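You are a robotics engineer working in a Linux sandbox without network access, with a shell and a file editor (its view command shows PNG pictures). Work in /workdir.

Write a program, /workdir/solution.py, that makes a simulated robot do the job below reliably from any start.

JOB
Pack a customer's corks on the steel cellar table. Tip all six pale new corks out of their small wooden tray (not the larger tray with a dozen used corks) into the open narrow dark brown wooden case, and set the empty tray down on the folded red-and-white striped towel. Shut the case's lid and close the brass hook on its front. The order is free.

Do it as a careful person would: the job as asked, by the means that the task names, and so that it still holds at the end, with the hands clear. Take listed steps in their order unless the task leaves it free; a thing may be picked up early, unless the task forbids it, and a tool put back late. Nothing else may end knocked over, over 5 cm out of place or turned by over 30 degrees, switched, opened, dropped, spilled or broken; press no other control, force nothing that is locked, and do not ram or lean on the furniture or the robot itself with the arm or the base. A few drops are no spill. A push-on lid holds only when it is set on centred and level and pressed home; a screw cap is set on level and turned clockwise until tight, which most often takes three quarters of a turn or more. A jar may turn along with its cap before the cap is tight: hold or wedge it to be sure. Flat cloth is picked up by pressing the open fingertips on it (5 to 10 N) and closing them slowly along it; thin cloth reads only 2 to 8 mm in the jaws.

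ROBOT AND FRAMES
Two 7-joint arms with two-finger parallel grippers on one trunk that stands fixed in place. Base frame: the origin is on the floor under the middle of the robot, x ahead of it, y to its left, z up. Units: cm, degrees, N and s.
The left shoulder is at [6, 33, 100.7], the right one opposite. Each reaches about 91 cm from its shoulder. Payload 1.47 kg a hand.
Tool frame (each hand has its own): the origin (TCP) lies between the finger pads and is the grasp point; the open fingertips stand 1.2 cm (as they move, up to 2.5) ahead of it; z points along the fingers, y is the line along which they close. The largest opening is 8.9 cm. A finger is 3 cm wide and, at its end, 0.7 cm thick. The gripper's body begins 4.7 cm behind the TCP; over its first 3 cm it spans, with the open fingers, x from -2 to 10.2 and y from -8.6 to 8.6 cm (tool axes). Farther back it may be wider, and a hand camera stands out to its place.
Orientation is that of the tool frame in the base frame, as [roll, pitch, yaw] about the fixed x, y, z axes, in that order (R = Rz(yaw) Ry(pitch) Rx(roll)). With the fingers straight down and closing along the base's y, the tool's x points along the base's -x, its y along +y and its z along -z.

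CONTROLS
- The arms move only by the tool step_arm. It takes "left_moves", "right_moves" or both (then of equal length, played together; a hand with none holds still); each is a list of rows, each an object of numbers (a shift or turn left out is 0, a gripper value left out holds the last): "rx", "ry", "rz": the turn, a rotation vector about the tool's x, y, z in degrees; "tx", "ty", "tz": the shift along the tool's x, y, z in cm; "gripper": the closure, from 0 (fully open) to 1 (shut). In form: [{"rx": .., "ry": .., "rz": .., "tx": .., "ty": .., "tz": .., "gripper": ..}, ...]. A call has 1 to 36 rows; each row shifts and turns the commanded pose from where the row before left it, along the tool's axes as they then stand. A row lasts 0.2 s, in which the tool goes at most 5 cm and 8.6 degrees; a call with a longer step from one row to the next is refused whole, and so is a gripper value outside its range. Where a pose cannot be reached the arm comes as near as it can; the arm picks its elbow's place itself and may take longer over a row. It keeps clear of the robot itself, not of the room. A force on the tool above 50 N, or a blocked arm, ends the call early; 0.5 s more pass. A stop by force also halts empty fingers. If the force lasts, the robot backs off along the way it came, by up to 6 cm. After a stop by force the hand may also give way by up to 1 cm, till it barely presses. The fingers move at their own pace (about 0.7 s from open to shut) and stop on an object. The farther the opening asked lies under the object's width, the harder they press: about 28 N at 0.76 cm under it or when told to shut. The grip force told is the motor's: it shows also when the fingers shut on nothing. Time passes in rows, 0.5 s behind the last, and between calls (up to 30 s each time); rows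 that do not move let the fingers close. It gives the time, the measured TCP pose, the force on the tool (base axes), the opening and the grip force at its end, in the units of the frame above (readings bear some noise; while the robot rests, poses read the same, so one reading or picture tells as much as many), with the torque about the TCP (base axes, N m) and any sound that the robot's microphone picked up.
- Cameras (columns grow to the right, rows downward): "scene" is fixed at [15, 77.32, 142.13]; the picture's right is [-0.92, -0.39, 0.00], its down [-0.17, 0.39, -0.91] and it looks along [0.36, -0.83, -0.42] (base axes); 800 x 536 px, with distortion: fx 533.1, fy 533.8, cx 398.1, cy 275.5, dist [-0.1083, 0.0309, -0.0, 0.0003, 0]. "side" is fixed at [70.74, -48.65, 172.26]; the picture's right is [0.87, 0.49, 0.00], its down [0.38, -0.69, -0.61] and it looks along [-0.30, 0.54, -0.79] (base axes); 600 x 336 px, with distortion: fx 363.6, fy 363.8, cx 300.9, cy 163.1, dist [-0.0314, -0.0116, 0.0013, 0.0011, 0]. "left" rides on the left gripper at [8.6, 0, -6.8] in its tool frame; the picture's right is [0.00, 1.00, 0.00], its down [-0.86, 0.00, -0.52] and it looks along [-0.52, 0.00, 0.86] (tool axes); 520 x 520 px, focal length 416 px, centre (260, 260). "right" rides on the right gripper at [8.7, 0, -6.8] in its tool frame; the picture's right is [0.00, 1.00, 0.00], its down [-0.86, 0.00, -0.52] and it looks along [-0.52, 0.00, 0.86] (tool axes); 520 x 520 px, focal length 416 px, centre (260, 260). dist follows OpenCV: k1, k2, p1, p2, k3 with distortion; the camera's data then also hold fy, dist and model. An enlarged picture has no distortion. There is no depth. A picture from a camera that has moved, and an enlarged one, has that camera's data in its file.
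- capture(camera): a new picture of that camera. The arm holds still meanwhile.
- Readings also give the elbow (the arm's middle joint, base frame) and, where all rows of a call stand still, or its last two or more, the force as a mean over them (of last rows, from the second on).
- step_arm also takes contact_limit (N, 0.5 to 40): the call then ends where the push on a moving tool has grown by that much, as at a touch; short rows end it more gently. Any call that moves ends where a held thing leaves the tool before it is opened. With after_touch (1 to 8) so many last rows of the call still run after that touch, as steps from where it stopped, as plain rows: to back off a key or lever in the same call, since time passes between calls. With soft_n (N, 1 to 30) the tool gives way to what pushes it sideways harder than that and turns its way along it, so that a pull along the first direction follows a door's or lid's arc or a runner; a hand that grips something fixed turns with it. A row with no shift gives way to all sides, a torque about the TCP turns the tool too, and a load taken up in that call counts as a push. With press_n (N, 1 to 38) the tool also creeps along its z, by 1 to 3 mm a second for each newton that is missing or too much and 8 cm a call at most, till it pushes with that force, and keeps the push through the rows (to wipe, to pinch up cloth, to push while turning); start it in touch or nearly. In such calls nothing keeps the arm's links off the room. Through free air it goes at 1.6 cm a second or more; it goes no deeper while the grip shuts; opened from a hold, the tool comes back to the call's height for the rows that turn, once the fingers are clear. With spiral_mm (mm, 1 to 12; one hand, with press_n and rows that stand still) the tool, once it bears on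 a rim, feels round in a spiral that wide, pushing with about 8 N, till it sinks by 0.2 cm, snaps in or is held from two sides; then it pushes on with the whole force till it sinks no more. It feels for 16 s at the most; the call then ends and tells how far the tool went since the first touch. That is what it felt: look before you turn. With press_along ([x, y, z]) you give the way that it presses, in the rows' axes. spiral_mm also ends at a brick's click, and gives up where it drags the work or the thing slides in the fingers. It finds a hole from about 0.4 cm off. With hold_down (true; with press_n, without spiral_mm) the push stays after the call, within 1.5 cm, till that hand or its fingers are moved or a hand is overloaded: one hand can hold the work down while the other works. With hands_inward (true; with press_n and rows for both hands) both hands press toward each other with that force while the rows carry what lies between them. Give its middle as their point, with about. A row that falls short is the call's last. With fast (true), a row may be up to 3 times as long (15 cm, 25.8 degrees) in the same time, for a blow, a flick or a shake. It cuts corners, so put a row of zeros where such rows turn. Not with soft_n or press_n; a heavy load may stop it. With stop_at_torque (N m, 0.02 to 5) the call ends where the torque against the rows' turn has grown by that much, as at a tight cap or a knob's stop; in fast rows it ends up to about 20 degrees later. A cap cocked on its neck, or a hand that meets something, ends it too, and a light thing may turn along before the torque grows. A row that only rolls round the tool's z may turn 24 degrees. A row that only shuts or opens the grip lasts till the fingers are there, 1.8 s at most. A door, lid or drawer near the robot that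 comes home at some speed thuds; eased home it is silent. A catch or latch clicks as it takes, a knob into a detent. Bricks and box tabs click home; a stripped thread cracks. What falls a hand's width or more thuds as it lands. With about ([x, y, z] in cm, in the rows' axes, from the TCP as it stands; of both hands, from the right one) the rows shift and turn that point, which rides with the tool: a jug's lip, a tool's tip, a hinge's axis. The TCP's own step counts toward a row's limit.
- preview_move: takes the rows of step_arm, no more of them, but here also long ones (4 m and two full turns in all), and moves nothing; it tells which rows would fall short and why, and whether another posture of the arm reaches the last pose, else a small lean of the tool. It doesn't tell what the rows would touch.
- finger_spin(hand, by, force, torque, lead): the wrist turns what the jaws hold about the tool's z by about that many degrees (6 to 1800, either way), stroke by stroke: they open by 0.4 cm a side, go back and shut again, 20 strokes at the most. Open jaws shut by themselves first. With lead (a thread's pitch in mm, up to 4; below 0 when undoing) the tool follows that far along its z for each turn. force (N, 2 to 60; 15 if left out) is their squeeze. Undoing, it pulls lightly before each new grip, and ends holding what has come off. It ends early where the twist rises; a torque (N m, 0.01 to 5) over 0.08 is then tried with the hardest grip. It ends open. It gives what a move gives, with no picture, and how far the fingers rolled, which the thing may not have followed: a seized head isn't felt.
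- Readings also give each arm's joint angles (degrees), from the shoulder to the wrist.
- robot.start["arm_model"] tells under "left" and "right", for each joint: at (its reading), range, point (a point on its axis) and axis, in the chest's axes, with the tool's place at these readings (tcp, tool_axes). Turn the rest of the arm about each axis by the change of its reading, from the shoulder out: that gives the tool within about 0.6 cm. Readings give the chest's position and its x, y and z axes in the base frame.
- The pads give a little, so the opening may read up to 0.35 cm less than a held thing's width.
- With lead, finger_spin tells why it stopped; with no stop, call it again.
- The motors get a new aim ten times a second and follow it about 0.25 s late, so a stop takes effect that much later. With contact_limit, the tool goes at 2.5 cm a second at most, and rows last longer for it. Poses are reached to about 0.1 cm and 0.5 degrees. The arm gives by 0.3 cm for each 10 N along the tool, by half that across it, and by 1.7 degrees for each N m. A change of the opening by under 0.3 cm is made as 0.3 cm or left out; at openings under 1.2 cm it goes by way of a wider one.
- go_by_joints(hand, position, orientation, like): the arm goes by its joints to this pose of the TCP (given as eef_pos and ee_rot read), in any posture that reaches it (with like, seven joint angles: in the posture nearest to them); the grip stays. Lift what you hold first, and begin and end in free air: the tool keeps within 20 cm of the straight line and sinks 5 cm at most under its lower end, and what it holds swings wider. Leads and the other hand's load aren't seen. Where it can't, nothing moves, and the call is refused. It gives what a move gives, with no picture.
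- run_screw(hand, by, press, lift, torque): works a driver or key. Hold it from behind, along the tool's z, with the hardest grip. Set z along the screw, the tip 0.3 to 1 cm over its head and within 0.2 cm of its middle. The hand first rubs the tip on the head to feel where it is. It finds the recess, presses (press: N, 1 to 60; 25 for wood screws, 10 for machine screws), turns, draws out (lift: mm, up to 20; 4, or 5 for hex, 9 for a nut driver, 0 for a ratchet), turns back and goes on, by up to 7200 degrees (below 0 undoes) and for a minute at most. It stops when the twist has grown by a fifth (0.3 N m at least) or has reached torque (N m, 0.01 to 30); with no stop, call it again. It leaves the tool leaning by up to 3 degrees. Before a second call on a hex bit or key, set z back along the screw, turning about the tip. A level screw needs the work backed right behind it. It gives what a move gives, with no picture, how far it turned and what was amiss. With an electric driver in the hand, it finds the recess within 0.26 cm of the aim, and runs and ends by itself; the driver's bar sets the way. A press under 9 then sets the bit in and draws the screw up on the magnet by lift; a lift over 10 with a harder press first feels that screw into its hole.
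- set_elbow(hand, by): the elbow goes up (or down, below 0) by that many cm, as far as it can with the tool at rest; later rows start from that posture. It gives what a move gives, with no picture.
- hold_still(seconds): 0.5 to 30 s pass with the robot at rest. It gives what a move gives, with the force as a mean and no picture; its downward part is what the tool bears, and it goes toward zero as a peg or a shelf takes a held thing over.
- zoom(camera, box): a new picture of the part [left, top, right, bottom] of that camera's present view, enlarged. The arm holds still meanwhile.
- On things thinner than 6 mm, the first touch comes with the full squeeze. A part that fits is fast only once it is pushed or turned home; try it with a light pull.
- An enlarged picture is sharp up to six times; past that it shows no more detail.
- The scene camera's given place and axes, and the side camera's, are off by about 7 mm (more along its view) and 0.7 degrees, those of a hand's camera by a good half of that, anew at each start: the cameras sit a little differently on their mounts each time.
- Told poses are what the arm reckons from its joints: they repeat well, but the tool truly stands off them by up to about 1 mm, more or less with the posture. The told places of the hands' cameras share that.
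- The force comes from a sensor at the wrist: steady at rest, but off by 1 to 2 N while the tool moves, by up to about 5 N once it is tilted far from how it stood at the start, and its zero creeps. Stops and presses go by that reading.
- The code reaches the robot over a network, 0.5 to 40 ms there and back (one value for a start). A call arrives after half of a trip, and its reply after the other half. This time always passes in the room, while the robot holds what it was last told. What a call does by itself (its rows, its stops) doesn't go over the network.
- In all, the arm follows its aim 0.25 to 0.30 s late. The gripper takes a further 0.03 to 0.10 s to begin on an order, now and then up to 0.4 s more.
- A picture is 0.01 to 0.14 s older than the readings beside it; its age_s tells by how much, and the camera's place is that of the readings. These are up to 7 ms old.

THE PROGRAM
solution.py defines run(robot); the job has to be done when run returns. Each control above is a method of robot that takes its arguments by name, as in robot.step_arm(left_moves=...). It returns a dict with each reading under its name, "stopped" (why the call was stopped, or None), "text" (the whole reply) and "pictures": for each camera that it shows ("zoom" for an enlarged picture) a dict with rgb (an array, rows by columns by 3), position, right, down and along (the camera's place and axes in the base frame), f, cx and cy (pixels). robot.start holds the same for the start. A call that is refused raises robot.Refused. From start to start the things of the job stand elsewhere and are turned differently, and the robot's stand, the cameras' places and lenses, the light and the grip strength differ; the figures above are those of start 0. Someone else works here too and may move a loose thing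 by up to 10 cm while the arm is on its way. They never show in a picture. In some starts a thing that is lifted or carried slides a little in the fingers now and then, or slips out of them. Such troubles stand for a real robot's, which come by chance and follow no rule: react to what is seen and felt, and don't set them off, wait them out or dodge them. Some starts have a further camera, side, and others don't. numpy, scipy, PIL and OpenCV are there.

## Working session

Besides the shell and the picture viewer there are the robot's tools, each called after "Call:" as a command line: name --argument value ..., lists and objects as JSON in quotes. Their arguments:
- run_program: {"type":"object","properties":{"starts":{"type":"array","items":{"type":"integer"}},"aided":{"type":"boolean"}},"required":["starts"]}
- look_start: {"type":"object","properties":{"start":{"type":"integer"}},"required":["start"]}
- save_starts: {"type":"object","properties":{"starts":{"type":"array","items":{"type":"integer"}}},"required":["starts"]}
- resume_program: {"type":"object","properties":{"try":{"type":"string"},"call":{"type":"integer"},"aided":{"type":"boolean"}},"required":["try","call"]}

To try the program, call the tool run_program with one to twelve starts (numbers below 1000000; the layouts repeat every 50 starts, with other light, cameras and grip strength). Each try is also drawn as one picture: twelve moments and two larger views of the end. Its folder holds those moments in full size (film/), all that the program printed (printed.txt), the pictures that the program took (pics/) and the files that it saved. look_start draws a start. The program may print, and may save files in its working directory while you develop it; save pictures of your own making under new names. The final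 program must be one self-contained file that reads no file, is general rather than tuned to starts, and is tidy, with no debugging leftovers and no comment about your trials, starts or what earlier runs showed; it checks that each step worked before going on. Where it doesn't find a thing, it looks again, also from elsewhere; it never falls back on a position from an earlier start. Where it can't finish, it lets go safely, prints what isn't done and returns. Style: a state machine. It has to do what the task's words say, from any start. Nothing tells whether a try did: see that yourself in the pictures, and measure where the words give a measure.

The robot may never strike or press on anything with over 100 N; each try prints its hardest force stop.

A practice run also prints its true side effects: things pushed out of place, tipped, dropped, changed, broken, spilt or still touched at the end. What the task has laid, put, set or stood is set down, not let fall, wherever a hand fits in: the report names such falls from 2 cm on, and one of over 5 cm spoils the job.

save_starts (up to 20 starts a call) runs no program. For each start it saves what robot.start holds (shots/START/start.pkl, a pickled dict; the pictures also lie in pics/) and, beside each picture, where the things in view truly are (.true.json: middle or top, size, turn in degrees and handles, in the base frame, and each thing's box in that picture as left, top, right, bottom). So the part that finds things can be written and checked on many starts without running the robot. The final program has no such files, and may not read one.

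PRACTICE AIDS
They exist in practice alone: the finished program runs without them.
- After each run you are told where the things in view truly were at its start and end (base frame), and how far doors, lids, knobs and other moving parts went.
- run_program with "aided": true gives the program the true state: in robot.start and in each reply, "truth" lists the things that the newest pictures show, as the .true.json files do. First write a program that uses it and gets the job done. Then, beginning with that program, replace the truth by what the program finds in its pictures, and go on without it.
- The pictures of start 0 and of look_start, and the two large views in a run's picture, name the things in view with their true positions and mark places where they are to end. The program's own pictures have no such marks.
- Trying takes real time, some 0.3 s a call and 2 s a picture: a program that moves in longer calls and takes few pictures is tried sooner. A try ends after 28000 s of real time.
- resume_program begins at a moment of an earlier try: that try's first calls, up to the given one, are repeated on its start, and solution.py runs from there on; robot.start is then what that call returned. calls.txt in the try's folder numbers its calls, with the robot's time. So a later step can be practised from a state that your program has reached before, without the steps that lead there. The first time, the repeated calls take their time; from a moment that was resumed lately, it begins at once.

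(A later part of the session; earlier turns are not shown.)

Call:
run_program --starts '[40,41,42,43,44,45,46,47,48,49]'

```text
start 40: the program ran to its end; ended at 228 s after 123 calls; force stops 0; side effects: none; picture: runs/030_start40/film.png
truly, at the start (base frame, cm): cork tray middle [56.8, -19.8, 89.1], turned 85.0 degrees; presentation case middle [66.3, 3.0, 91.7], turned -90.0 degrees; new cork middle [59.2, -24.5, 90.8], turned 35.0 degrees; new cork middle [59.6, -20.0, 90.8], turned 88.0 degrees; new cork middle [60.0, -15.5, 90.8], turned 141.0 degrees; new cork middle [53.6, -24.0, 90.8], turned 70.0 degrees; new cork middle [54.0, -19.5, 90.8], turned 167.0 degrees; new cork middle [54.4, -15.1, 90.8], turned -60.0 degrees; folded tea towel middle [63.7, 28.0, 88.8], turned -89.0 degrees; sommelier case lid middle [74.3, 3.0, 100.9], turned to 105.0 degrees (shut 0.0, open 105.0); sommelier case hook middle [59.8, 4.6, 92.6], turned to 70.0 degrees (shut 0.0, open 70.0)
truly, at the end (base frame, cm): cork tray middle [63.0, 27.8, 90.8], turned 90.0 degrees; presentation case middle [66.5, 2.6, 91.7], turned -88.0 degrees; new cork middle [65.5, -5.4, 89.8], turned 34.0 degrees; new cork middle [69.3, 0.3, 89.8], turned 27.0 degrees; new cork middle [67.5, 7.8, 89.9], turned 66.0 degrees; new cork middle [70.1, 2.3, 91.8], turned -137.0 degrees; new cork middle [68.9, 5.7, 91.8], turned 98.0 degrees; new cork middle [67.0, 4.5, 89.8], turned 61.0 degrees; folded tea towel middle [63.7, 28.0, 88.8], turned -89.0 degrees; sommelier case lid middle [66.4, 2.5, 96.3], turned to -0.0 degrees (shut 0.0, open 105.0); sommelier case hook middle [59.9, 2.9, 94.1], turned to 0.0 degrees (shut 0.0, open 70.0)
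truly, parts that move: sommelier case lid turns from 0 (shut) to 105 (open) degrees: 105 at the start, -0 to 105 on the way, -0 at the end; sommelier case hook turns from 0 (shut) to 70 (open) degrees: 70 at the start, -0 to 70 on the way, 0 at the end; cork mill drawer slides from 0 (shut) to 120 (open) mm: 0 at the start, 0 to 0 on the way, 0 at the end; cork mill front roller turns from 0 (shut) to 360 (open) degrees: 0 at the start, 0 to 0 on the way, 0 at the end; cork mill rear roller turns from 0 (shut) to 360 (open) degrees: 0 at the start, 0 to 0 on the way, 0 at the end; cork mill crank turns from 0 (shut) to 360 (open) degrees: 0 at the start, 0 to 0 on the way, 0 at the end
carry: the right hand lost its hold
Only 5 corks can be told apart in the case; the table is searched for others.
Done: tip the corks into the case
Done: set the tray down on the towel
Done: shut the lid
Done: close the hook

start 41: the program ran to its end; ended at 272 s after 143 calls; force stops 0; side effects: none; picture: runs/030_start41/film.png
truly, at the start (base frame, cm): cork tray middle [64.0, -30.6, 89.1], turned 180.0 degrees; presentation case middle [66.6, -8.3, 91.7], turned -76.0 degrees; new cork middle [68.5, -27.8, 90.8], turned 130.0 degrees; new cork middle [64.0, -27.8, 90.8], turned -177.0 degrees; new cork middle [59.5, -27.8, 90.8], turned -124.0 degrees; new cork middle [68.5, -33.4, 90.8], turned 165.0 degrees; new cork middle [64.0, -33.4, 90.8], turned -99.0 degrees; new cork middle [59.5, -33.4, 90.8], turned 35.0 degrees; folded tea towel middle [71.0, 19.1, 88.8], turned -69.0 degrees; sommelier case lid middle [74.4, -6.4, 100.9], turned to 105.0 degrees (shut 0.0, open 105.0); sommelier case hook middle [59.9, -8.3, 92.6], turned to 70.0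 degrees (shut 0.0, open 70.0)
truly, at the end (base frame, cm): cork tray middle [70.2, 19.0, 90.8], turned -76.0 degrees; presentation case middle [66.7, -8.5, 91.7], turned -75.0 degrees; new cork middle [66.7, -1.7, 89.9], turned 119.0 degrees; new cork middle [69.3, -4.4, 89.8], turned 15.0 degrees; new cork middle [63.7, -6.5, 89.8], turned -93.0 degrees; new cork middle [64.7, 1.4, 89.8], turned -70.0 degrees; new cork middle [69.2, -8.5, 89.8], turned 116.0 degrees; new cork middle [70.4, -14.1, 89.8], turned 107.0 degrees; folded tea towel middle [71.0, 19.1, 88.8], turned -69.0 degrees; sommelier case lid middle [66.6, -8.6, 96.3], turned to -0.0 degrees (shut 0.0, open 105.0); sommelier case hook middle [60.2, -9.7, 94.1], turned to 0.0 degrees (shut 0.0, open 70.0); measuring jug middle [60.5, -49.6, 95.2], turned -90.0 degrees
truly, parts that move: sommelier case lid turns from 0 (shut) to 105 (open) degrees: 105 at the start, -0 to 105 on the way, -0 at the end; sommelier case hook turns from 0 (shut) to 70 (open) degrees: 70 at the start, -0 to 70 on the way, 0 at the end; cork mill front roller turns from 0 (shut) to 360 (open) degrees: 0 at the start, 0 to 0 on the way, 0 at the end; cork mill drawer slides from 0 (shut) to 120 (open) mm: 0 at the start, 0 to 0 on the way, 0 at the end; cork mill crank turns from 0 (shut) to 360 (open) degrees: 0 at the start, 0 to 0 on the way, 0 at the end; cork mill rear roller turns from 0 (shut) to 360 (open) degrees: 0 at the start, 0 to 0 on the way, 0 at the end
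carry: the right hand lost its hold
Done: tip the corks into the case
Done: set the tray down on the towel
Done: shut the lid
Done: close the hook

start 42: the program ran to its end; ended at 162 s after 82 calls; force stops 0; side effects: none; picture: runs/030_start42/film.png
truly, at the start (base frame, cm): cork tray middle [61.1, -29.0, 89.1], turned 180.0 degrees; presentation case middle [61.1, -7.0, 91.7], turned -90.0 degrees; new cork middle [65.6, -26.2, 90.8], turned 130.0 degrees; new cork middle [61.1, -26.2, 90.8], turned -177.0 degrees; new cork middle [56.6, -26.2, 90.8], turned -124.0 degrees; new cork middle [65.6, -31.8, 90.8], turned 165.0 degrees; new cork middle [61.1, -31.8, 90.8], turned -99.0 degrees; new cork middle [56.6, -31.8, 90.8], turned 35.0 degrees; folded tea towel middle [61.1, 15.0, 88.8], turned 90.0 degrees; sommelier case lid middle [69.1, -7.1, 100.9], turned to 105.0 degrees (shut 0.0, open 105.0); sommelier case hook middle [54.6, -5.4, 92.6], turned to 70.0 degrees (shut 0.0, open 70.0)
truly, at the end (base frame, cm): cork tray middle [60.7, 15.6, 90.8], turned -90.0 degrees; presentation case middle [61.2, -7.5, 91.7], turned -88.0 degrees; new cork middle [63.2, 0.1, 89.9], turned -136.0 degrees; new cork middle [62.8, -11.1, 90.8], turned 171.0 degrees; new cork middle [63.7, -7.5, 89.8], turned 87.0 degrees; new cork middle [63.6, -3.5, 89.8], turned -83.0 degrees; new cork middle [59.1, -10.8, 89.8], turned -102.0 degrees; new cork middle [63.6, -13.7, 89.8], turned 97.0 degrees; folded tea towel middle [61.1, 15.0, 88.8], turned 90.0 degrees; sommelier case lid middle [61.1, -7.6, 96.3], turned to -0.0 degrees (shut 0.0, open 105.0); sommelier case hook middle [54.7, -7.2, 94.1], turned to 0.0 degrees (shut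 0.0, open 70.0)
truly, parts that move: sommelier case lid turns from 0 (shut) to 105 (open) degrees: 105 at the start, -0 to 105 on the way, -0 at the end; sommelier case hook turns from 0 (shut) to 70 (open) degrees: 70 at the start, -0 to 70 on the way, 0 at the end; cork mill drawer slides from 0 (shut) to 120 (open) mm: 0 at the start, 0 to 0 on the way, 0 at the end; cork mill front roller turns from 0 (shut) to 360 (open) degrees: 0 at the start, 0 to 0 on the way, 0 at the end; cork mill rear roller turns from 0 (shut) to 360 (open) degrees: 0 at the start, 0 to 0 on the way, 0 at the end; cork mill crank turns from 0 (shut) to 360 (open) degrees: 0 at the start, 0 to 0 on the way, 0 at the end
Only 5 corks can be told apart in the case; the table is searched for others.
Done: tip the corks into the case
Done: set the tray down on the towel
Done: shut the lid
Done: close the hook

start 43: the program ran to its end; ended at 181 s after 104 calls; force stops 0; side effects: none; picture: runs/030_start43/film.png
truly, at the start (base frame, cm): cork tray middle [67.7, -23.9, 89.1], turned -85.0 degrees; presentation case middle [55.4, -2.0, 91.7], turned -90.0 degrees; new cork middle [64.5, -19.7, 90.8], turned -135.0 degrees; new cork middle [64.9, -24.1, 90.8], turned -82.0 degrees; new cork middle [65.3, -28.6, 90.8], turned -29.0 degrees; new cork middle [70.1, -19.1, 90.8], turned -100.0 degrees; new cork middle [70.5, -23.6, 90.8], turned -3.0 degrees; new cork middle [70.9, -28.1, 90.8], turned 130.0 degrees; folded tea towel middle [55.4, 20.0, 88.8], turned 90.0 degrees; sommelier case lid middle [63.4, -2.0, 100.9], turned to 105.0 degrees (shut 0.0, open 105.0); sommelier case hook middle [48.9, -0.4, 92.6], turned to 70.0 degrees (shut 0.0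, open 70.0)
truly, at the end (base frame, cm): cork tray middle [54.7, 20.0, 90.8], turned -90.0 degrees; presentation case middle [55.6, -2.8, 91.7], turned -88.0 degrees; new cork middle [55.1, 1.8, 89.8], turned -153.0 degrees; new cork middle [59.4, -6.1, 90.9], turned 170.0 degrees; new cork middle [54.4, -9.0, 89.8], turned 134.0 degrees; new cork middle [56.3, 5.9, 89.8], turned 104.0 degrees; new cork middle [57.5, -2.5, 89.8], turned 140.0 degrees; new cork middle [59.0, -10.5, 89.8], turned 12.0 degrees; folded tea towel middle [55.4, 20.0, 88.8], turned 90.0 degrees; sommelier case lid middle [55.6, -2.8, 96.3], turned to -0.0 degrees (shut 0.0, open 105.0); sommelier case hook middle [49.1, -2.5, 94.1], turned to 0.0 degrees (shut 0.0, open 70.0); used cork middle [81.9, 16.0, 90.8], turned -22.0 degrees
truly, parts that move: sommelier case lid turns from 0 (shut) to 105 (open) degrees: 105 at the start, -0 to 105 on the way, -0 at the end; sommelier case hook turns from 0 (shut) to 70 (open) degrees: 70 at the start, -0 to 70 on the way, 0 at the end; cork mill front roller turns from 0 (shut) to 360 (open) degrees: 0 at the start, 0 to 0 on the way, 0 at the end; cork mill drawer slides from 0 (shut) to 120 (open) mm: 0 at the start, 0 to 0 on the way, 0 at the end; cork mill crank turns from 0 (shut) to 360 (open) degrees: 0 at the start, 0 to 0 on the way, 0 at the end; cork mill rear roller turns from 0 (shut) to 360 (open) degrees: 0 at the start, 0 to 0 on the way, 0 at the end
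Done: tip the corks into the case
Done: set the tray down on the towel
Done: shut the lid
Done: close the hook

start 44: the program ran to its end; ended at 149 s after 76 calls; force stops 0; side effects: none; picture: runs/030_start44/film.png
truly, at the start (base frame, cm): cork tray middle [70.4, -25.1, 89.1], turned 25.0 degrees; presentation case middle [57.2, -2.0, 91.7], turned -90.0 degrees; new cork middle [67.5, -29.5, 90.8], turned -25.0 degrees; new cork middle [71.6, -27.6, 90.8], turned 28.0 degrees; new cork middle [75.7, -25.7, 90.8], turned 81.0 degrees; new cork middle [65.1, -24.4, 90.8], turned 10.0 degrees; new cork middle [69.2, -22.5, 90.8], turned 106.0 degrees; new cork middle [73.3, -20.6, 90.8], turned -121.0 degrees; folded tea towel middle [57.2, 20.0, 88.8], turned 90.0 degrees; sommelier case lid middle [65.2, -2.0, 100.9], turned to 105.0 degrees (shut 0.0, open 105.0); sommelier case hook middle [50.7, -0.4, 92.6], turned to 70.0 degrees (shut 0.0, open 70.0)
truly, at the end (base frame, cm): cork tray middle [57.3, 20.5, 90.8], turned 90.0 degrees; presentation case middle [57.2, -2.5, 91.7], turned -88.0 degrees; new cork middle [59.9, -6.8, 89.9], turned 145.0 degrees; new cork middle [59.8, -3.2, 89.9], turned 93.0 degrees; new cork middle [57.5, 4.3, 89.8], turned 122.0 degrees; new cork middle [53.6, 2.9, 89.8], turned 4.0 degrees; new cork middle [58.0, -0.9, 90.6], turned -75.0 degrees; new cork middle [59.4, 1.0, 89.8], turned 63.0 degrees; folded tea towel middle [57.2, 20.0, 88.8], turned 90.0 degrees; sommelier case lid middle [57.2, -2.6, 96.3], turned to -0.0 degrees (shut 0.0, open 105.0); sommelier case hook middle [50.7, -2.2, 94.1], turned to 0.0 degrees (shut 0.0, open 70.0); used cork middle [83.7, 16.0,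 90.8], turned -22.0 degrees
truly, parts that move: sommelier case lid turns from 0 (shut) to 105 (open) degrees: 105 at the start, -0 to 105 on the way, -0 at the end; sommelier case hook turns from 0 (shut) to 70 (open) degrees: 70 at the start, -0 to 70 on the way, 0 at the end; cork mill front roller turns from 0 (shut) to 360 (open) degrees: 0 at the start, 0 to 0 on the way, 0 at the end; cork mill drawer slides from 0 (shut) to 120 (open) mm: 0 at the start, 0 to 0 on the way, 0 at the end; cork mill rear roller turns from 0 (shut) to 360 (open) degrees: 0 at the start, 0 to 0 on the way, 0 at the end; cork mill crank turns from 0 (shut) to 360 (open) degrees: 0 at the start, 0 to 0 on the way, 0 at the end
Done: tip the corks into the case
Done: set the tray down on the towel
Done: shut the lid
Done: close the hook

start 45: the program ran to its end; ended at 144 s after 75 calls; force stops 0; side effects: none; picture: runs/030_start45/film.png
truly, at the start (base frame, cm): cork tray middle [59.0, -33.0, 89.1], turned -180.0 degrees; presentation case middle [60.3, -10.0, 91.7], turned -83.0 degrees; new cork middle [63.5, -30.2, 90.8], turned 130.0 degrees; new cork middle [59.0, -30.2, 90.8], turned -177.0 degrees; new cork middle [54.5, -30.2, 90.8], turned -124.0 degrees; new cork middle [63.5, -35.8, 90.8], turned 165.0 degrees; new cork middle [59.0, -35.8, 90.8], turned -99.0 degrees; new cork middle [54.5, -35.8, 90.8], turned 35.0 degrees; folded tea towel middle [60.9, 15.5, 88.8], turned -174.0 degrees; sommelier case lid middle [68.3, -9.0, 100.9], turned to 105.0 degrees (shut 0.0, open 105.0); sommelier case hook middle [53.6, -9.2, 92.6], turned to 70.0 degrees (shut 0.0, open 70.0)
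truly, at the end (base frame, cm): cork tray middle [59.9, 15.5, 90.8], turned -83.0 degrees; presentation case middle [60.4, -10.4, 91.7], turned -81.0 degrees; new cork middle [60.2, -0.1, 89.9], turned 110.0 degrees; new cork middle [59.9, -9.8, 89.8], turned 122.0 degrees; new cork middle [63.7, -9.0, 89.9], turned -175.0 degrees; new cork middle [61.5, -4.9, 89.8], turned -86.0 degrees; new cork middle [61.7, -12.0, 90.9], turned -133.0 degrees; new cork middle [63.0, -19.6, 89.8], turned -92.0 degrees; folded tea towel middle [60.9, 15.5, 88.8], turned -174.0 degrees; sommelier case lid middle [60.4, -10.5, 96.3], turned to -0.0 degrees (shut 0.0, open 105.0); sommelier case hook middle [53.9, -10.9, 94.1], turned to 0.0 degrees (shut 0.0, open 70.0)
truly, parts that move: sommelier case lid turns from 0 (shut) to 105 (open) degrees: 105 at the start, -0 to 105 on the way, -0 at the end; sommelier case hook turns from 0 (shut) to 70 (open) degrees: 70 at the start, -0 to 70 on the way, 0 at the end; cork mill drawer slides from 0 (shut) to 120 (open) mm: 0 at the start, 0 to 0 on the way, 0 at the end; cork mill front roller turns from 0 (shut) to 360 (open) degrees: 0 at the start, 0 to 0 on the way, 0 at the end; cork mill crank turns from 0 (shut) to 360 (open) degrees: 0 at the start, 0 to 0 on the way, 0 at the end; cork mill rear roller turns from 0 (shut) to 360 (open) degrees: 0 at the start, 0 to 0 on the way, 0 at the end
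Done: tip the corks into the case
Done: set the tray down on the towel
Done: shut the lid
Done: close the hook

start 46: the program ran to its end; ended at 145 s after 75 calls; force stops 0; side effects: none; picture: runs/030_start46/film.png
truly, at the start (base frame, cm): cork tray middle [49.0, -24.0, 89.1], turned 180.0 degrees; presentation case middle [49.0, -2.0, 91.7], turned -90.0 degrees; new cork middle [53.5, -21.2, 90.8], turned 130.0 degrees; new cork middle [49.0, -21.2, 90.8], turned -177.0 degrees; new cork middle [44.5, -21.2, 90.8], turned -124.0 degrees; new cork middle [53.5, -26.8, 90.8], turned 165.0 degrees; new cork middle [49.0, -26.8, 90.8], turned -99.0 degrees; new cork middle [44.5, -26.8, 90.8], turned 35.0 degrees; folded tea towel middle [46.5, 21.5, 88.8], turned -89.0 degrees; sommelier case lid middle [57.0, -2.1, 100.9], turned to 105.0 degrees (shut 0.0, open 105.0); sommelier case hook middle [42.5, -0.4, 92.6], turned to 70.0 degrees (shut 0.0, open 70.0)
truly, at the end (base frame, cm): cork tray middle [46.4, 21.7, 90.8], turned -90.0 degrees; presentation case middle [49.2, -2.5, 91.7], turned -88.0 degrees; new cork middle [47.1, 6.7, 89.8], turned 47.0 degrees; new cork middle [51.1, 7.6, 89.9], turned 79.0 degrees; new cork middle [49.2, -12.6, 89.8], turned -103.0 degrees; new cork middle [51.4, 2.2, 89.8], turned -80.0 degrees; new cork middle [47.5, -5.2, 89.8], turned 151.0 degrees; new cork middle [51.7, -6.7, 89.8], turned 81.0 degrees; folded tea towel middle [46.5, 21.5, 88.8], turned -89.0 degrees; sommelier case lid middle [49.1, -2.6, 96.3], turned to -0.0 degrees (shut 0.0, open 105.0); sommelier case hook middle [42.6, -2.2, 94.1], turned to 0.0 degrees (shut 0.0, open 70.0)
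truly, parts that move: sommelier case lid turns from 0 (shut) to 105 (open) degrees: 105 at the start, -0 to 105 on the way, -0 at the end; sommelier case hook turns from 0 (shut) to 70 (open) degrees: 70 at the start, -0 to 70 on the way, 0 at the end; cork mill front roller turns from 0 (shut) to 360 (open) degrees: 0 at the start, 0 to 0 on the way, 0 at the end; cork mill drawer slides from 0 (shut) to 120 (open) mm: 0 at the start, 0 to 0 on the way, 0 at the end
Done: tip the corks into the case
Done: set the tray down on the towel
Done: shut the lid
Done: close the hook

start 47: the program ran to its end; ended at 249 s after 138 calls; force stops 0; side effects: none; picture: runs/030_start47/film.png
truly, at the start (base frame, cm): cork tray middle [56.4, -29.0, 89.1], turned 180.0 degrees; presentation case middle [56.4, -7.0, 91.7], turned -90.0 degrees; new cork middle [60.9, -26.2, 90.8], turned 130.0 degrees; new cork middle [56.4, -26.2, 90.8], turned -177.0 degrees; new cork middle [51.9, -26.2, 90.8], turned -124.0 degrees; new cork middle [60.9, -31.8, 90.8], turned 165.0 degrees; new cork middle [56.4, -31.8, 90.8], turned -99.0 degrees; new cork middle [51.9, -31.8, 90.8], turned 35.0 degrees; folded tea towel middle [59.3, 16.8, 88.8], turned -93.0 degrees; sommelier case lid middle [64.4, -7.1, 100.9], turned to 105.0 degrees (shut 0.0, open 105.0); sommelier case hook middle [49.9, -5.4, 92.6], turned to 70.0 degrees (shut 0.0, open 70.0)
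truly, at the end (base frame, cm): cork tray middle [59.1, 16.9, 90.8], turned -90.0 degrees; presentation case middle [56.4, -7.2, 91.7], turned -89.0 degrees; new cork middle [57.4, 1.7, 89.8], turned -61.0 degrees; new cork middle [58.8, -0.2, 91.8], turned -35.0 degrees; new cork middle [53.4, -7.0, 89.8], turned -1.0 degrees; new cork middle [58.6, -1.7, 89.8], turned 91.0 degrees; new cork middle [57.8, -5.7, 89.8], turned -80.0 degrees; new cork middle [57.1, -12.1, 90.9], turned 61.0 degrees; folded tea towel middle [59.3, 16.8, 88.8], turned -93.0 degrees; sommelier case lid middle [56.3, -7.3, 96.3], turned to -0.0 degrees (shut 0.0, open 105.0); sommelier case hook middle [49.9, -6.8, 94.1], turned to 0.0 degrees (shut 0.0, open 70.0)
truly, parts that move: sommelier case lid turns from 0 (shut) to 105 (open) degrees: 105 at the start, -0 to 105 on the way, -0 at the end; sommelier case hook turns from 0 (shut) to 70 (open) degrees: 70 at the start, -0 to 70 on the way, 0 at the end; cork mill drawer slides from 0 (shut) to 120 (open) mm: 0 at the start, 0 to 0 on the way, 0 at the end; cork mill front roller turns from 0 (shut) to 360 (open) degrees: 0 at the start, 0 to 0 on the way, 0 at the end; cork mill rear roller turns from 0 (shut) to 360 (open) degrees: 0 at the start, 0 to 0 on the way, 0 at the end
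carry: the right hand lost its hold
Only 5 corks can be told apart in the case; the table is searched for others.
Done: tip the corks into the case
Done: set the tray down on the towel
Done: shut the lid
Done: close the hook

start 48: the program ran to its end; ended at 147 s after 76 calls; force stops 0; side effects: none; picture: runs/030_start48/film.png
truly, at the start (base frame, cm): cork tray middle [61.8, -19.0, 89.1], turned -180.0 degrees; presentation case middle [61.8, 3.0, 91.7], turned -90.0 degrees; new cork middle [66.3, -16.2, 90.8], turned 130.0 degrees; new cork middle [61.8, -16.2, 90.8], turned -177.0 degrees; new cork middle [57.3, -16.2, 90.8], turned -124.0 degrees; new cork middle [66.3, -21.8, 90.8], turned 165.0 degrees; new cork middle [61.8, -21.8, 90.8], turned -99.0 degrees; new cork middle [57.3, -21.8, 90.8], turned 35.0 degrees; folded tea towel middle [58.5, 28.0, 88.8], turned -90.0 degrees; sommelier case lid middle [69.8, 3.0, 100.9], turned to 105.0 degrees (shut 0.0, open 105.0); sommelier case hook middle [55.3, 4.6, 92.6], turned to 70.0 degrees (shut 0.0, open 70.0)
truly, at the end (base frame, cm): cork tray middle [57.8, 27.8, 90.8], turned -90.0 degrees; presentation case middle [62.0, 2.3, 91.7], turned -88.0 degrees; new cork middle [63.4, 10.8, 89.8], turned -60.0 degrees; new cork middle [64.0, 8.4, 89.8], turned 120.0 degrees; new cork middle [58.7, 6.1, 89.8], turned 16.0 degrees; new cork middle [64.1, 4.8, 89.8], turned -91.0 degrees; new cork middle [64.5, 2.3, 89.8], turned 89.0 degrees; new cork middle [63.5, -3.5, 89.8], turned 87.0 degrees; folded tea towel middle [58.5, 28.0, 88.8], turned -90.0 degrees; sommelier case lid middle [61.9, 2.2, 96.3], turned to -0.0 degrees (shut 0.0, open 105.0); sommelier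 case hook middle [55.4, 2.6, 94.1], turned to 0.0 degrees (shut 0.0, open 70.0)
truly, parts that move: sommelier case lid turns from 0 (shut) to 105 (open) degrees: 105 at the start, -0 to 105 on the way, -0 at the end; sommelier case hook turns from 0 (shut) to 70 (open) degrees: 70 at the start, -0 to 70 on the way, 0 at the end; cork mill drawer slides from 0 (shut) to 120 (open) mm: 0 at the start, 0 to 0 on the way, 0 at the end; cork mill front roller turns from 0 (shut) to 360 (open) degrees: 0 at the start, 0 to 0 on the way, 0 at the end; cork mill rear roller turns from 0 (shut) to 360 (open) degrees: 0 at the start, 0 to 0 on the way, 0 at the end
Done: tip the corks into the case
Done: set the tray down on the towel
Done: shut the lid
Done: close the hook

start 49: the program ran to its end; ended at 154 s after 83 calls; force stops 0; side effects: none; picture: runs/030_start49/film.png
truly, at the start (base frame, cm): cork tray middle [50.3, -19.2, 89.1], turned -99.0 degrees; presentation case middle [62.1, 3.0, 91.7], turned -90.0 degrees; new cork middle [48.2, -14.3, 90.8], turned -149.0 degrees; new cork middle [47.5, -18.8, 90.8], turned -96.0 degrees; new cork middle [46.9, -23.2, 90.8], turned -43.0 degrees; new cork middle [53.7, -15.1, 90.8], turned -114.0 degrees; new cork middle [53.1, -19.6, 90.8], turned -17.0 degrees; new cork middle [52.4, -24.0, 90.8], turned 116.0 degrees; folded tea towel middle [60.7, 27.3, 88.8], turned 89.0 degrees; sommelier case lid middle [70.1, 3.0, 100.9], turned to 105.0 degrees (shut 0.0, open 105.0); sommelier case hook middle [55.6, 4.6, 92.6], turned to 70.0 degrees (shut 0.0, open 70.0); measuring jug middle [58.6, -37.9, 95.2], turned -90.0 degrees
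truly, at the end (base frame, cm): cork tray middle [60.6, 27.0, 90.8], turned -90.0 degrees; presentation case middle [62.1, 2.7, 91.7], turned -89.0 degrees; new cork middle [62.4, 13.4, 89.9], turned 91.0 degrees; new cork middle [60.6, 0.1, 89.8], turned -105.0 degrees; new cork middle [59.7, 6.3, 89.8], turned 81.0 degrees; new cork middle [64.2, 8.4, 89.8], turned -77.0 degrees; new cork middle [64.3, 3.0, 89.8], turned 108.0 degrees; new cork middle [63.7, -2.8, 89.8], turned 93.0 degrees; folded tea towel middle [60.7, 27.3, 88.8], turned 89.0 degrees; sommelier case lid middle [62.0, 2.7, 96.3], turned to -0.0 degrees (shut 0.0, open 105.0); sommelier case hook middle [55.6, 3.1, 94.1], turned to 0.0 degrees (shut 0.0, open 70.0)
truly, parts that move: sommelier case lid turns from 0 (shut) to 105 (open) degrees: 105 at the start, -0 to 105 on the way, -0 at the end; sommelier case hook turns from 0 (shut) to 70 (open) degrees: 70 at the start, -0 to 70 on the way, 0 at the end; cork mill drawer slides from 0 (shut) to 120 (open) mm: 0 at the start, 0 to 0 on the way, 0 at the end; cork mill front roller turns from 0 (shut) to 360 (open) degrees: 0 at the start, 0 to 0 on the way, 0 at the end; cork mill rear roller turns from 0 (shut) to 360 (open) degrees: 0 at the start, 0 to 0 on the way, 0 at the end
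Done: tip the corks into the case
Done: set the tray down on the towel
Done: shut the lid
Done: close the hook
```

View /workdir/runs/030_start41/film.png

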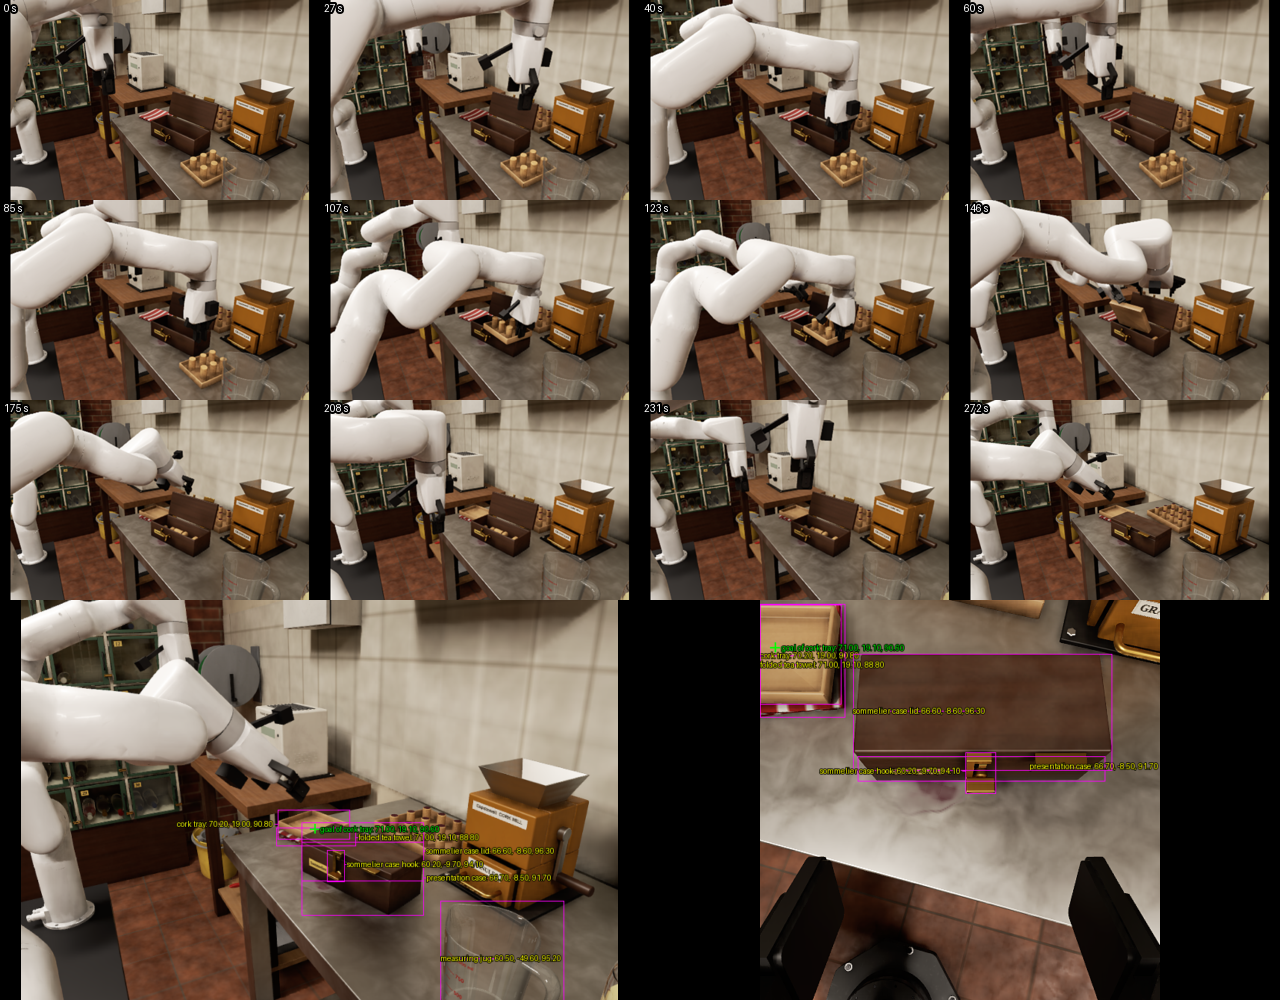

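View /workdir/runs/030_start47/film.png

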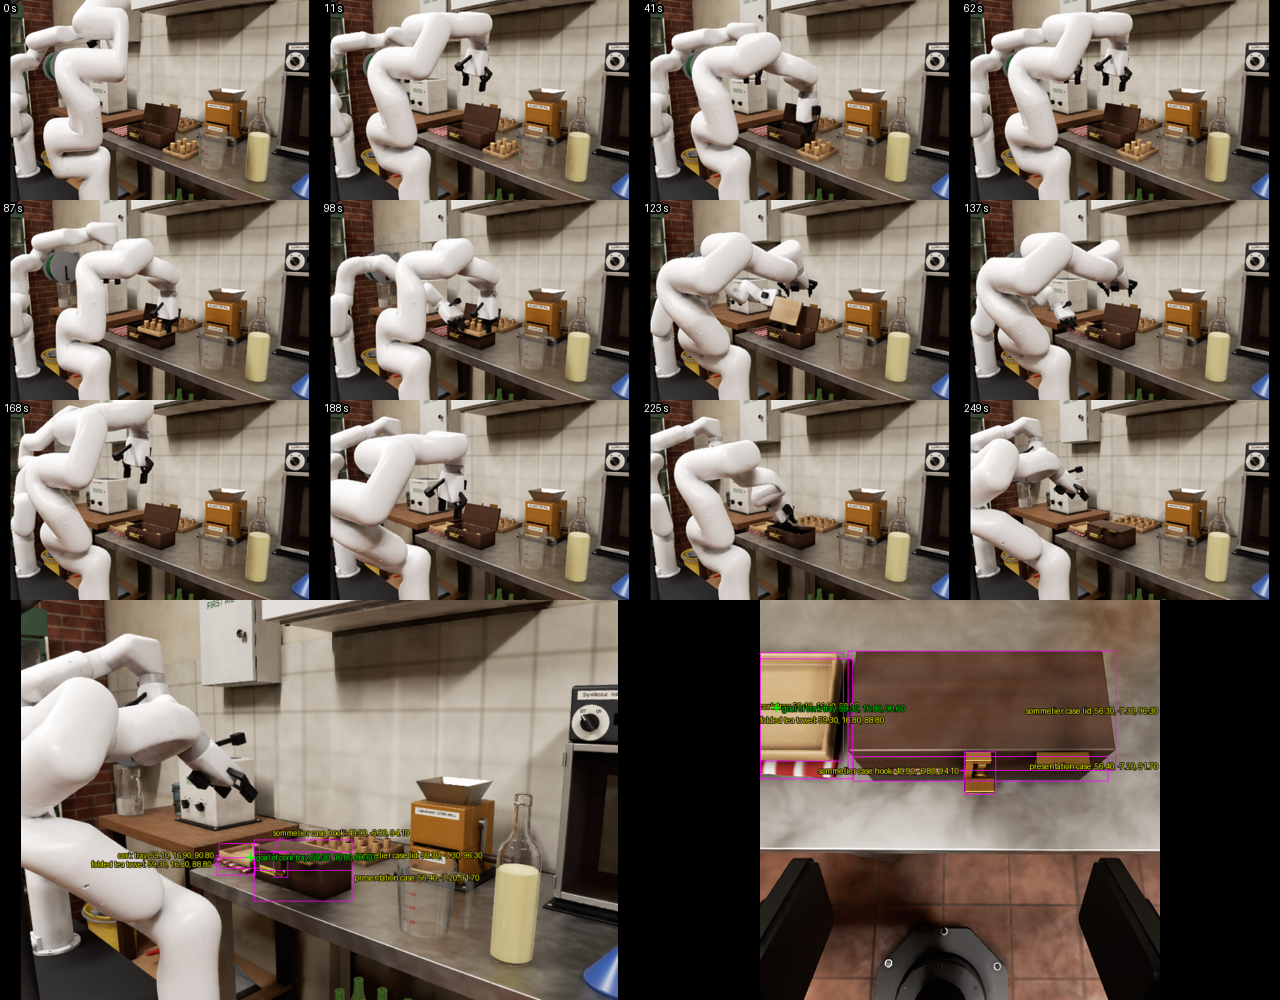

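```bash
cd /workdir && for s in 029_start30 029_start32 030_start40 030_start41 030_start47; do echo $s; awk '{printf "%s:%s%s ", $1,$2,substr($4,1,1)}' runs/$s/calls.txt | cut -c1-1500 | cut -d' ' -f20-50; ls runs/$s/pics | grep png | tr '\n' ' ' | sed 's/.png//g; s/_left/l/g; s/_right/r/g'; echo; done
```

```text
029_start30
20:32.8s 21:33.8s 22:33.8c 23:34.9s 24:35.9s 25:38.2s 26:39.8s 27:44.0s 28:44.0c 29:44.0c 30:54.1s 31:58.8s 32:58.8c 33:62.8s 34:62.9c 35:63.9s 36:65.9s 37:66.8s 38:66.8c 39:68.2s 40:76.0s 41:78.9s 42:78.9c 43:80.1s 44:82.4s 45:87.0s 46:87.0c 47:88.8s 48:88.9c 49:89.8s 50:91.7s
000l 000r 000_scene 000_side 002r 004r 008l 010l 014r 015l 019r 022r 026l 034r 035l 039r 042r 046l 052l 057l 060l 070l 072r 083l 090l 092r 096r 097l 101r 102l 105r 106l 110r 111l 113r 121r 123r 129r 
029_start32
20:36.1s 21:37.1s 22:37.1c 23:38.2s 24:39.2s 25:41.5s 26:43.5s 27:44.7g 28:48.6s 29:48.6c 30:48.7c 31:58.8s 32:63.1s 33:63.1c 34:69.3s 35:69.3c 36:70.2s 37:72.2s 38:73.1s 39:73.1c 40:74.3s 41:75.8s 42:77.0s 43:78.7s 44:80.7s 45:84.6s 46:84.6c 47:84.7c 48:95.4s 49:99.7s 50:99.7c
000l 000r 000_scene 000_side 003r 006r 008l 010l 014r 015l 019r 022r 026l 035r 036l 040r 043r 047l 056r 057l 061r 064r 068l 073l 078l 080l 089l 092r 102l 109l 111r 115r 116l 119r 120l 124r 125l 128r 129l 133l 135l 138r 140r 144r 146r 149r 157r 159r 165r 
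030_start40
20:36.5s 21:38.4s 22:39.4s 23:39.4c 24:40.6s 25:42.5s 26:43.6s 27:45.2s 28:47.0s 29:51.2s 30:51.2c 31:51.3c 32:61.5s 33:66.1s 34:66.1c 35:71.2s 36:71.3c 37:72.2s 38:74.2s 39:75.2s 40:75.2c 41:76.4s 42:81.2s 43:81.2c 44:82.3s 45:84.7s 46:85.7s 47:86.9s 48:91.0s 49:91.1c 50:98.0s
000l 000r 000_scene 000_side 003r 006r 009l 012l 015r 016l 020r 023r 027l 036r 037l 041r 044r 048l 052l 060r 063r 069l 071l 077l 079l 089l 091r 102l 109l 111r 115r 116l 119r 120l 124r 125l 128r 129l 132r 139r 141r 147r 
030_start41
20:43.7s 21:43.8c 22:44.8s 23:46.8s 24:47.8s 25:47.9c 26:49.1s 27:50.7s 28:51.9s 29:53.8s 30:56.2s 31:60.4s 32:60.4c 33:60.5c 34:70.7s 35:70.8c 36:77.6s 37:80.2s 38:85.0s 39:85.0c 40:88.4s 41:88.5c 42:89.4s 43:91.4s 44:92.6s 45:92.6c 46:93.8s 47:101.7s 48:103.9s 49:103.9c 50:105.4s
000l 000r 000_scene 000_side 003r 006r 008l 010l 014r 015l 018r 024r 026r 031l 040r 041l 044r 050r 052r 057l 062l 069r 072r 078l 080l 090l 092r 102l 109l 112r 116r 117l 120r 121l 125r 126l 129r 130l 134r 136r 139l 142l 145l 147l 150l 153l 156r 163r 165r 171r 
030_start47
20:37.4s 21:38.3s 22:38.3c 23:39.5s 24:41.4s 25:42.3s 26:44.3s 27:46.4s 28:50.5s 29:50.6c 30:50.6c 31:61.7s 32:66.3s 33:66.3c 34:69.5s 35:69.5c 36:70.4s 37:72.3s 38:73.2s 39:73.3c 40:74.4s 41:82.2s 42:83.9s 43:84.0c 44:85.0s 45:87.3s 46:92.4s 47:92.5c 48:94.3s 49:94.3c 50:95.1s
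000l 000r 000_scene 000_side 003r 006r 008l 010l 014r 015l 019r 022r 026l 035r 036l 040r 043r 047l 052l 058l 060l 070l 072r 083l 090l 092r 096r 097l 101r 102l 105r 106l 110r 111l 114r 117r 120r 122r 126r 128r 131r 133r 137l 139l 142l 144l 148r 155r 157r 163r 
```

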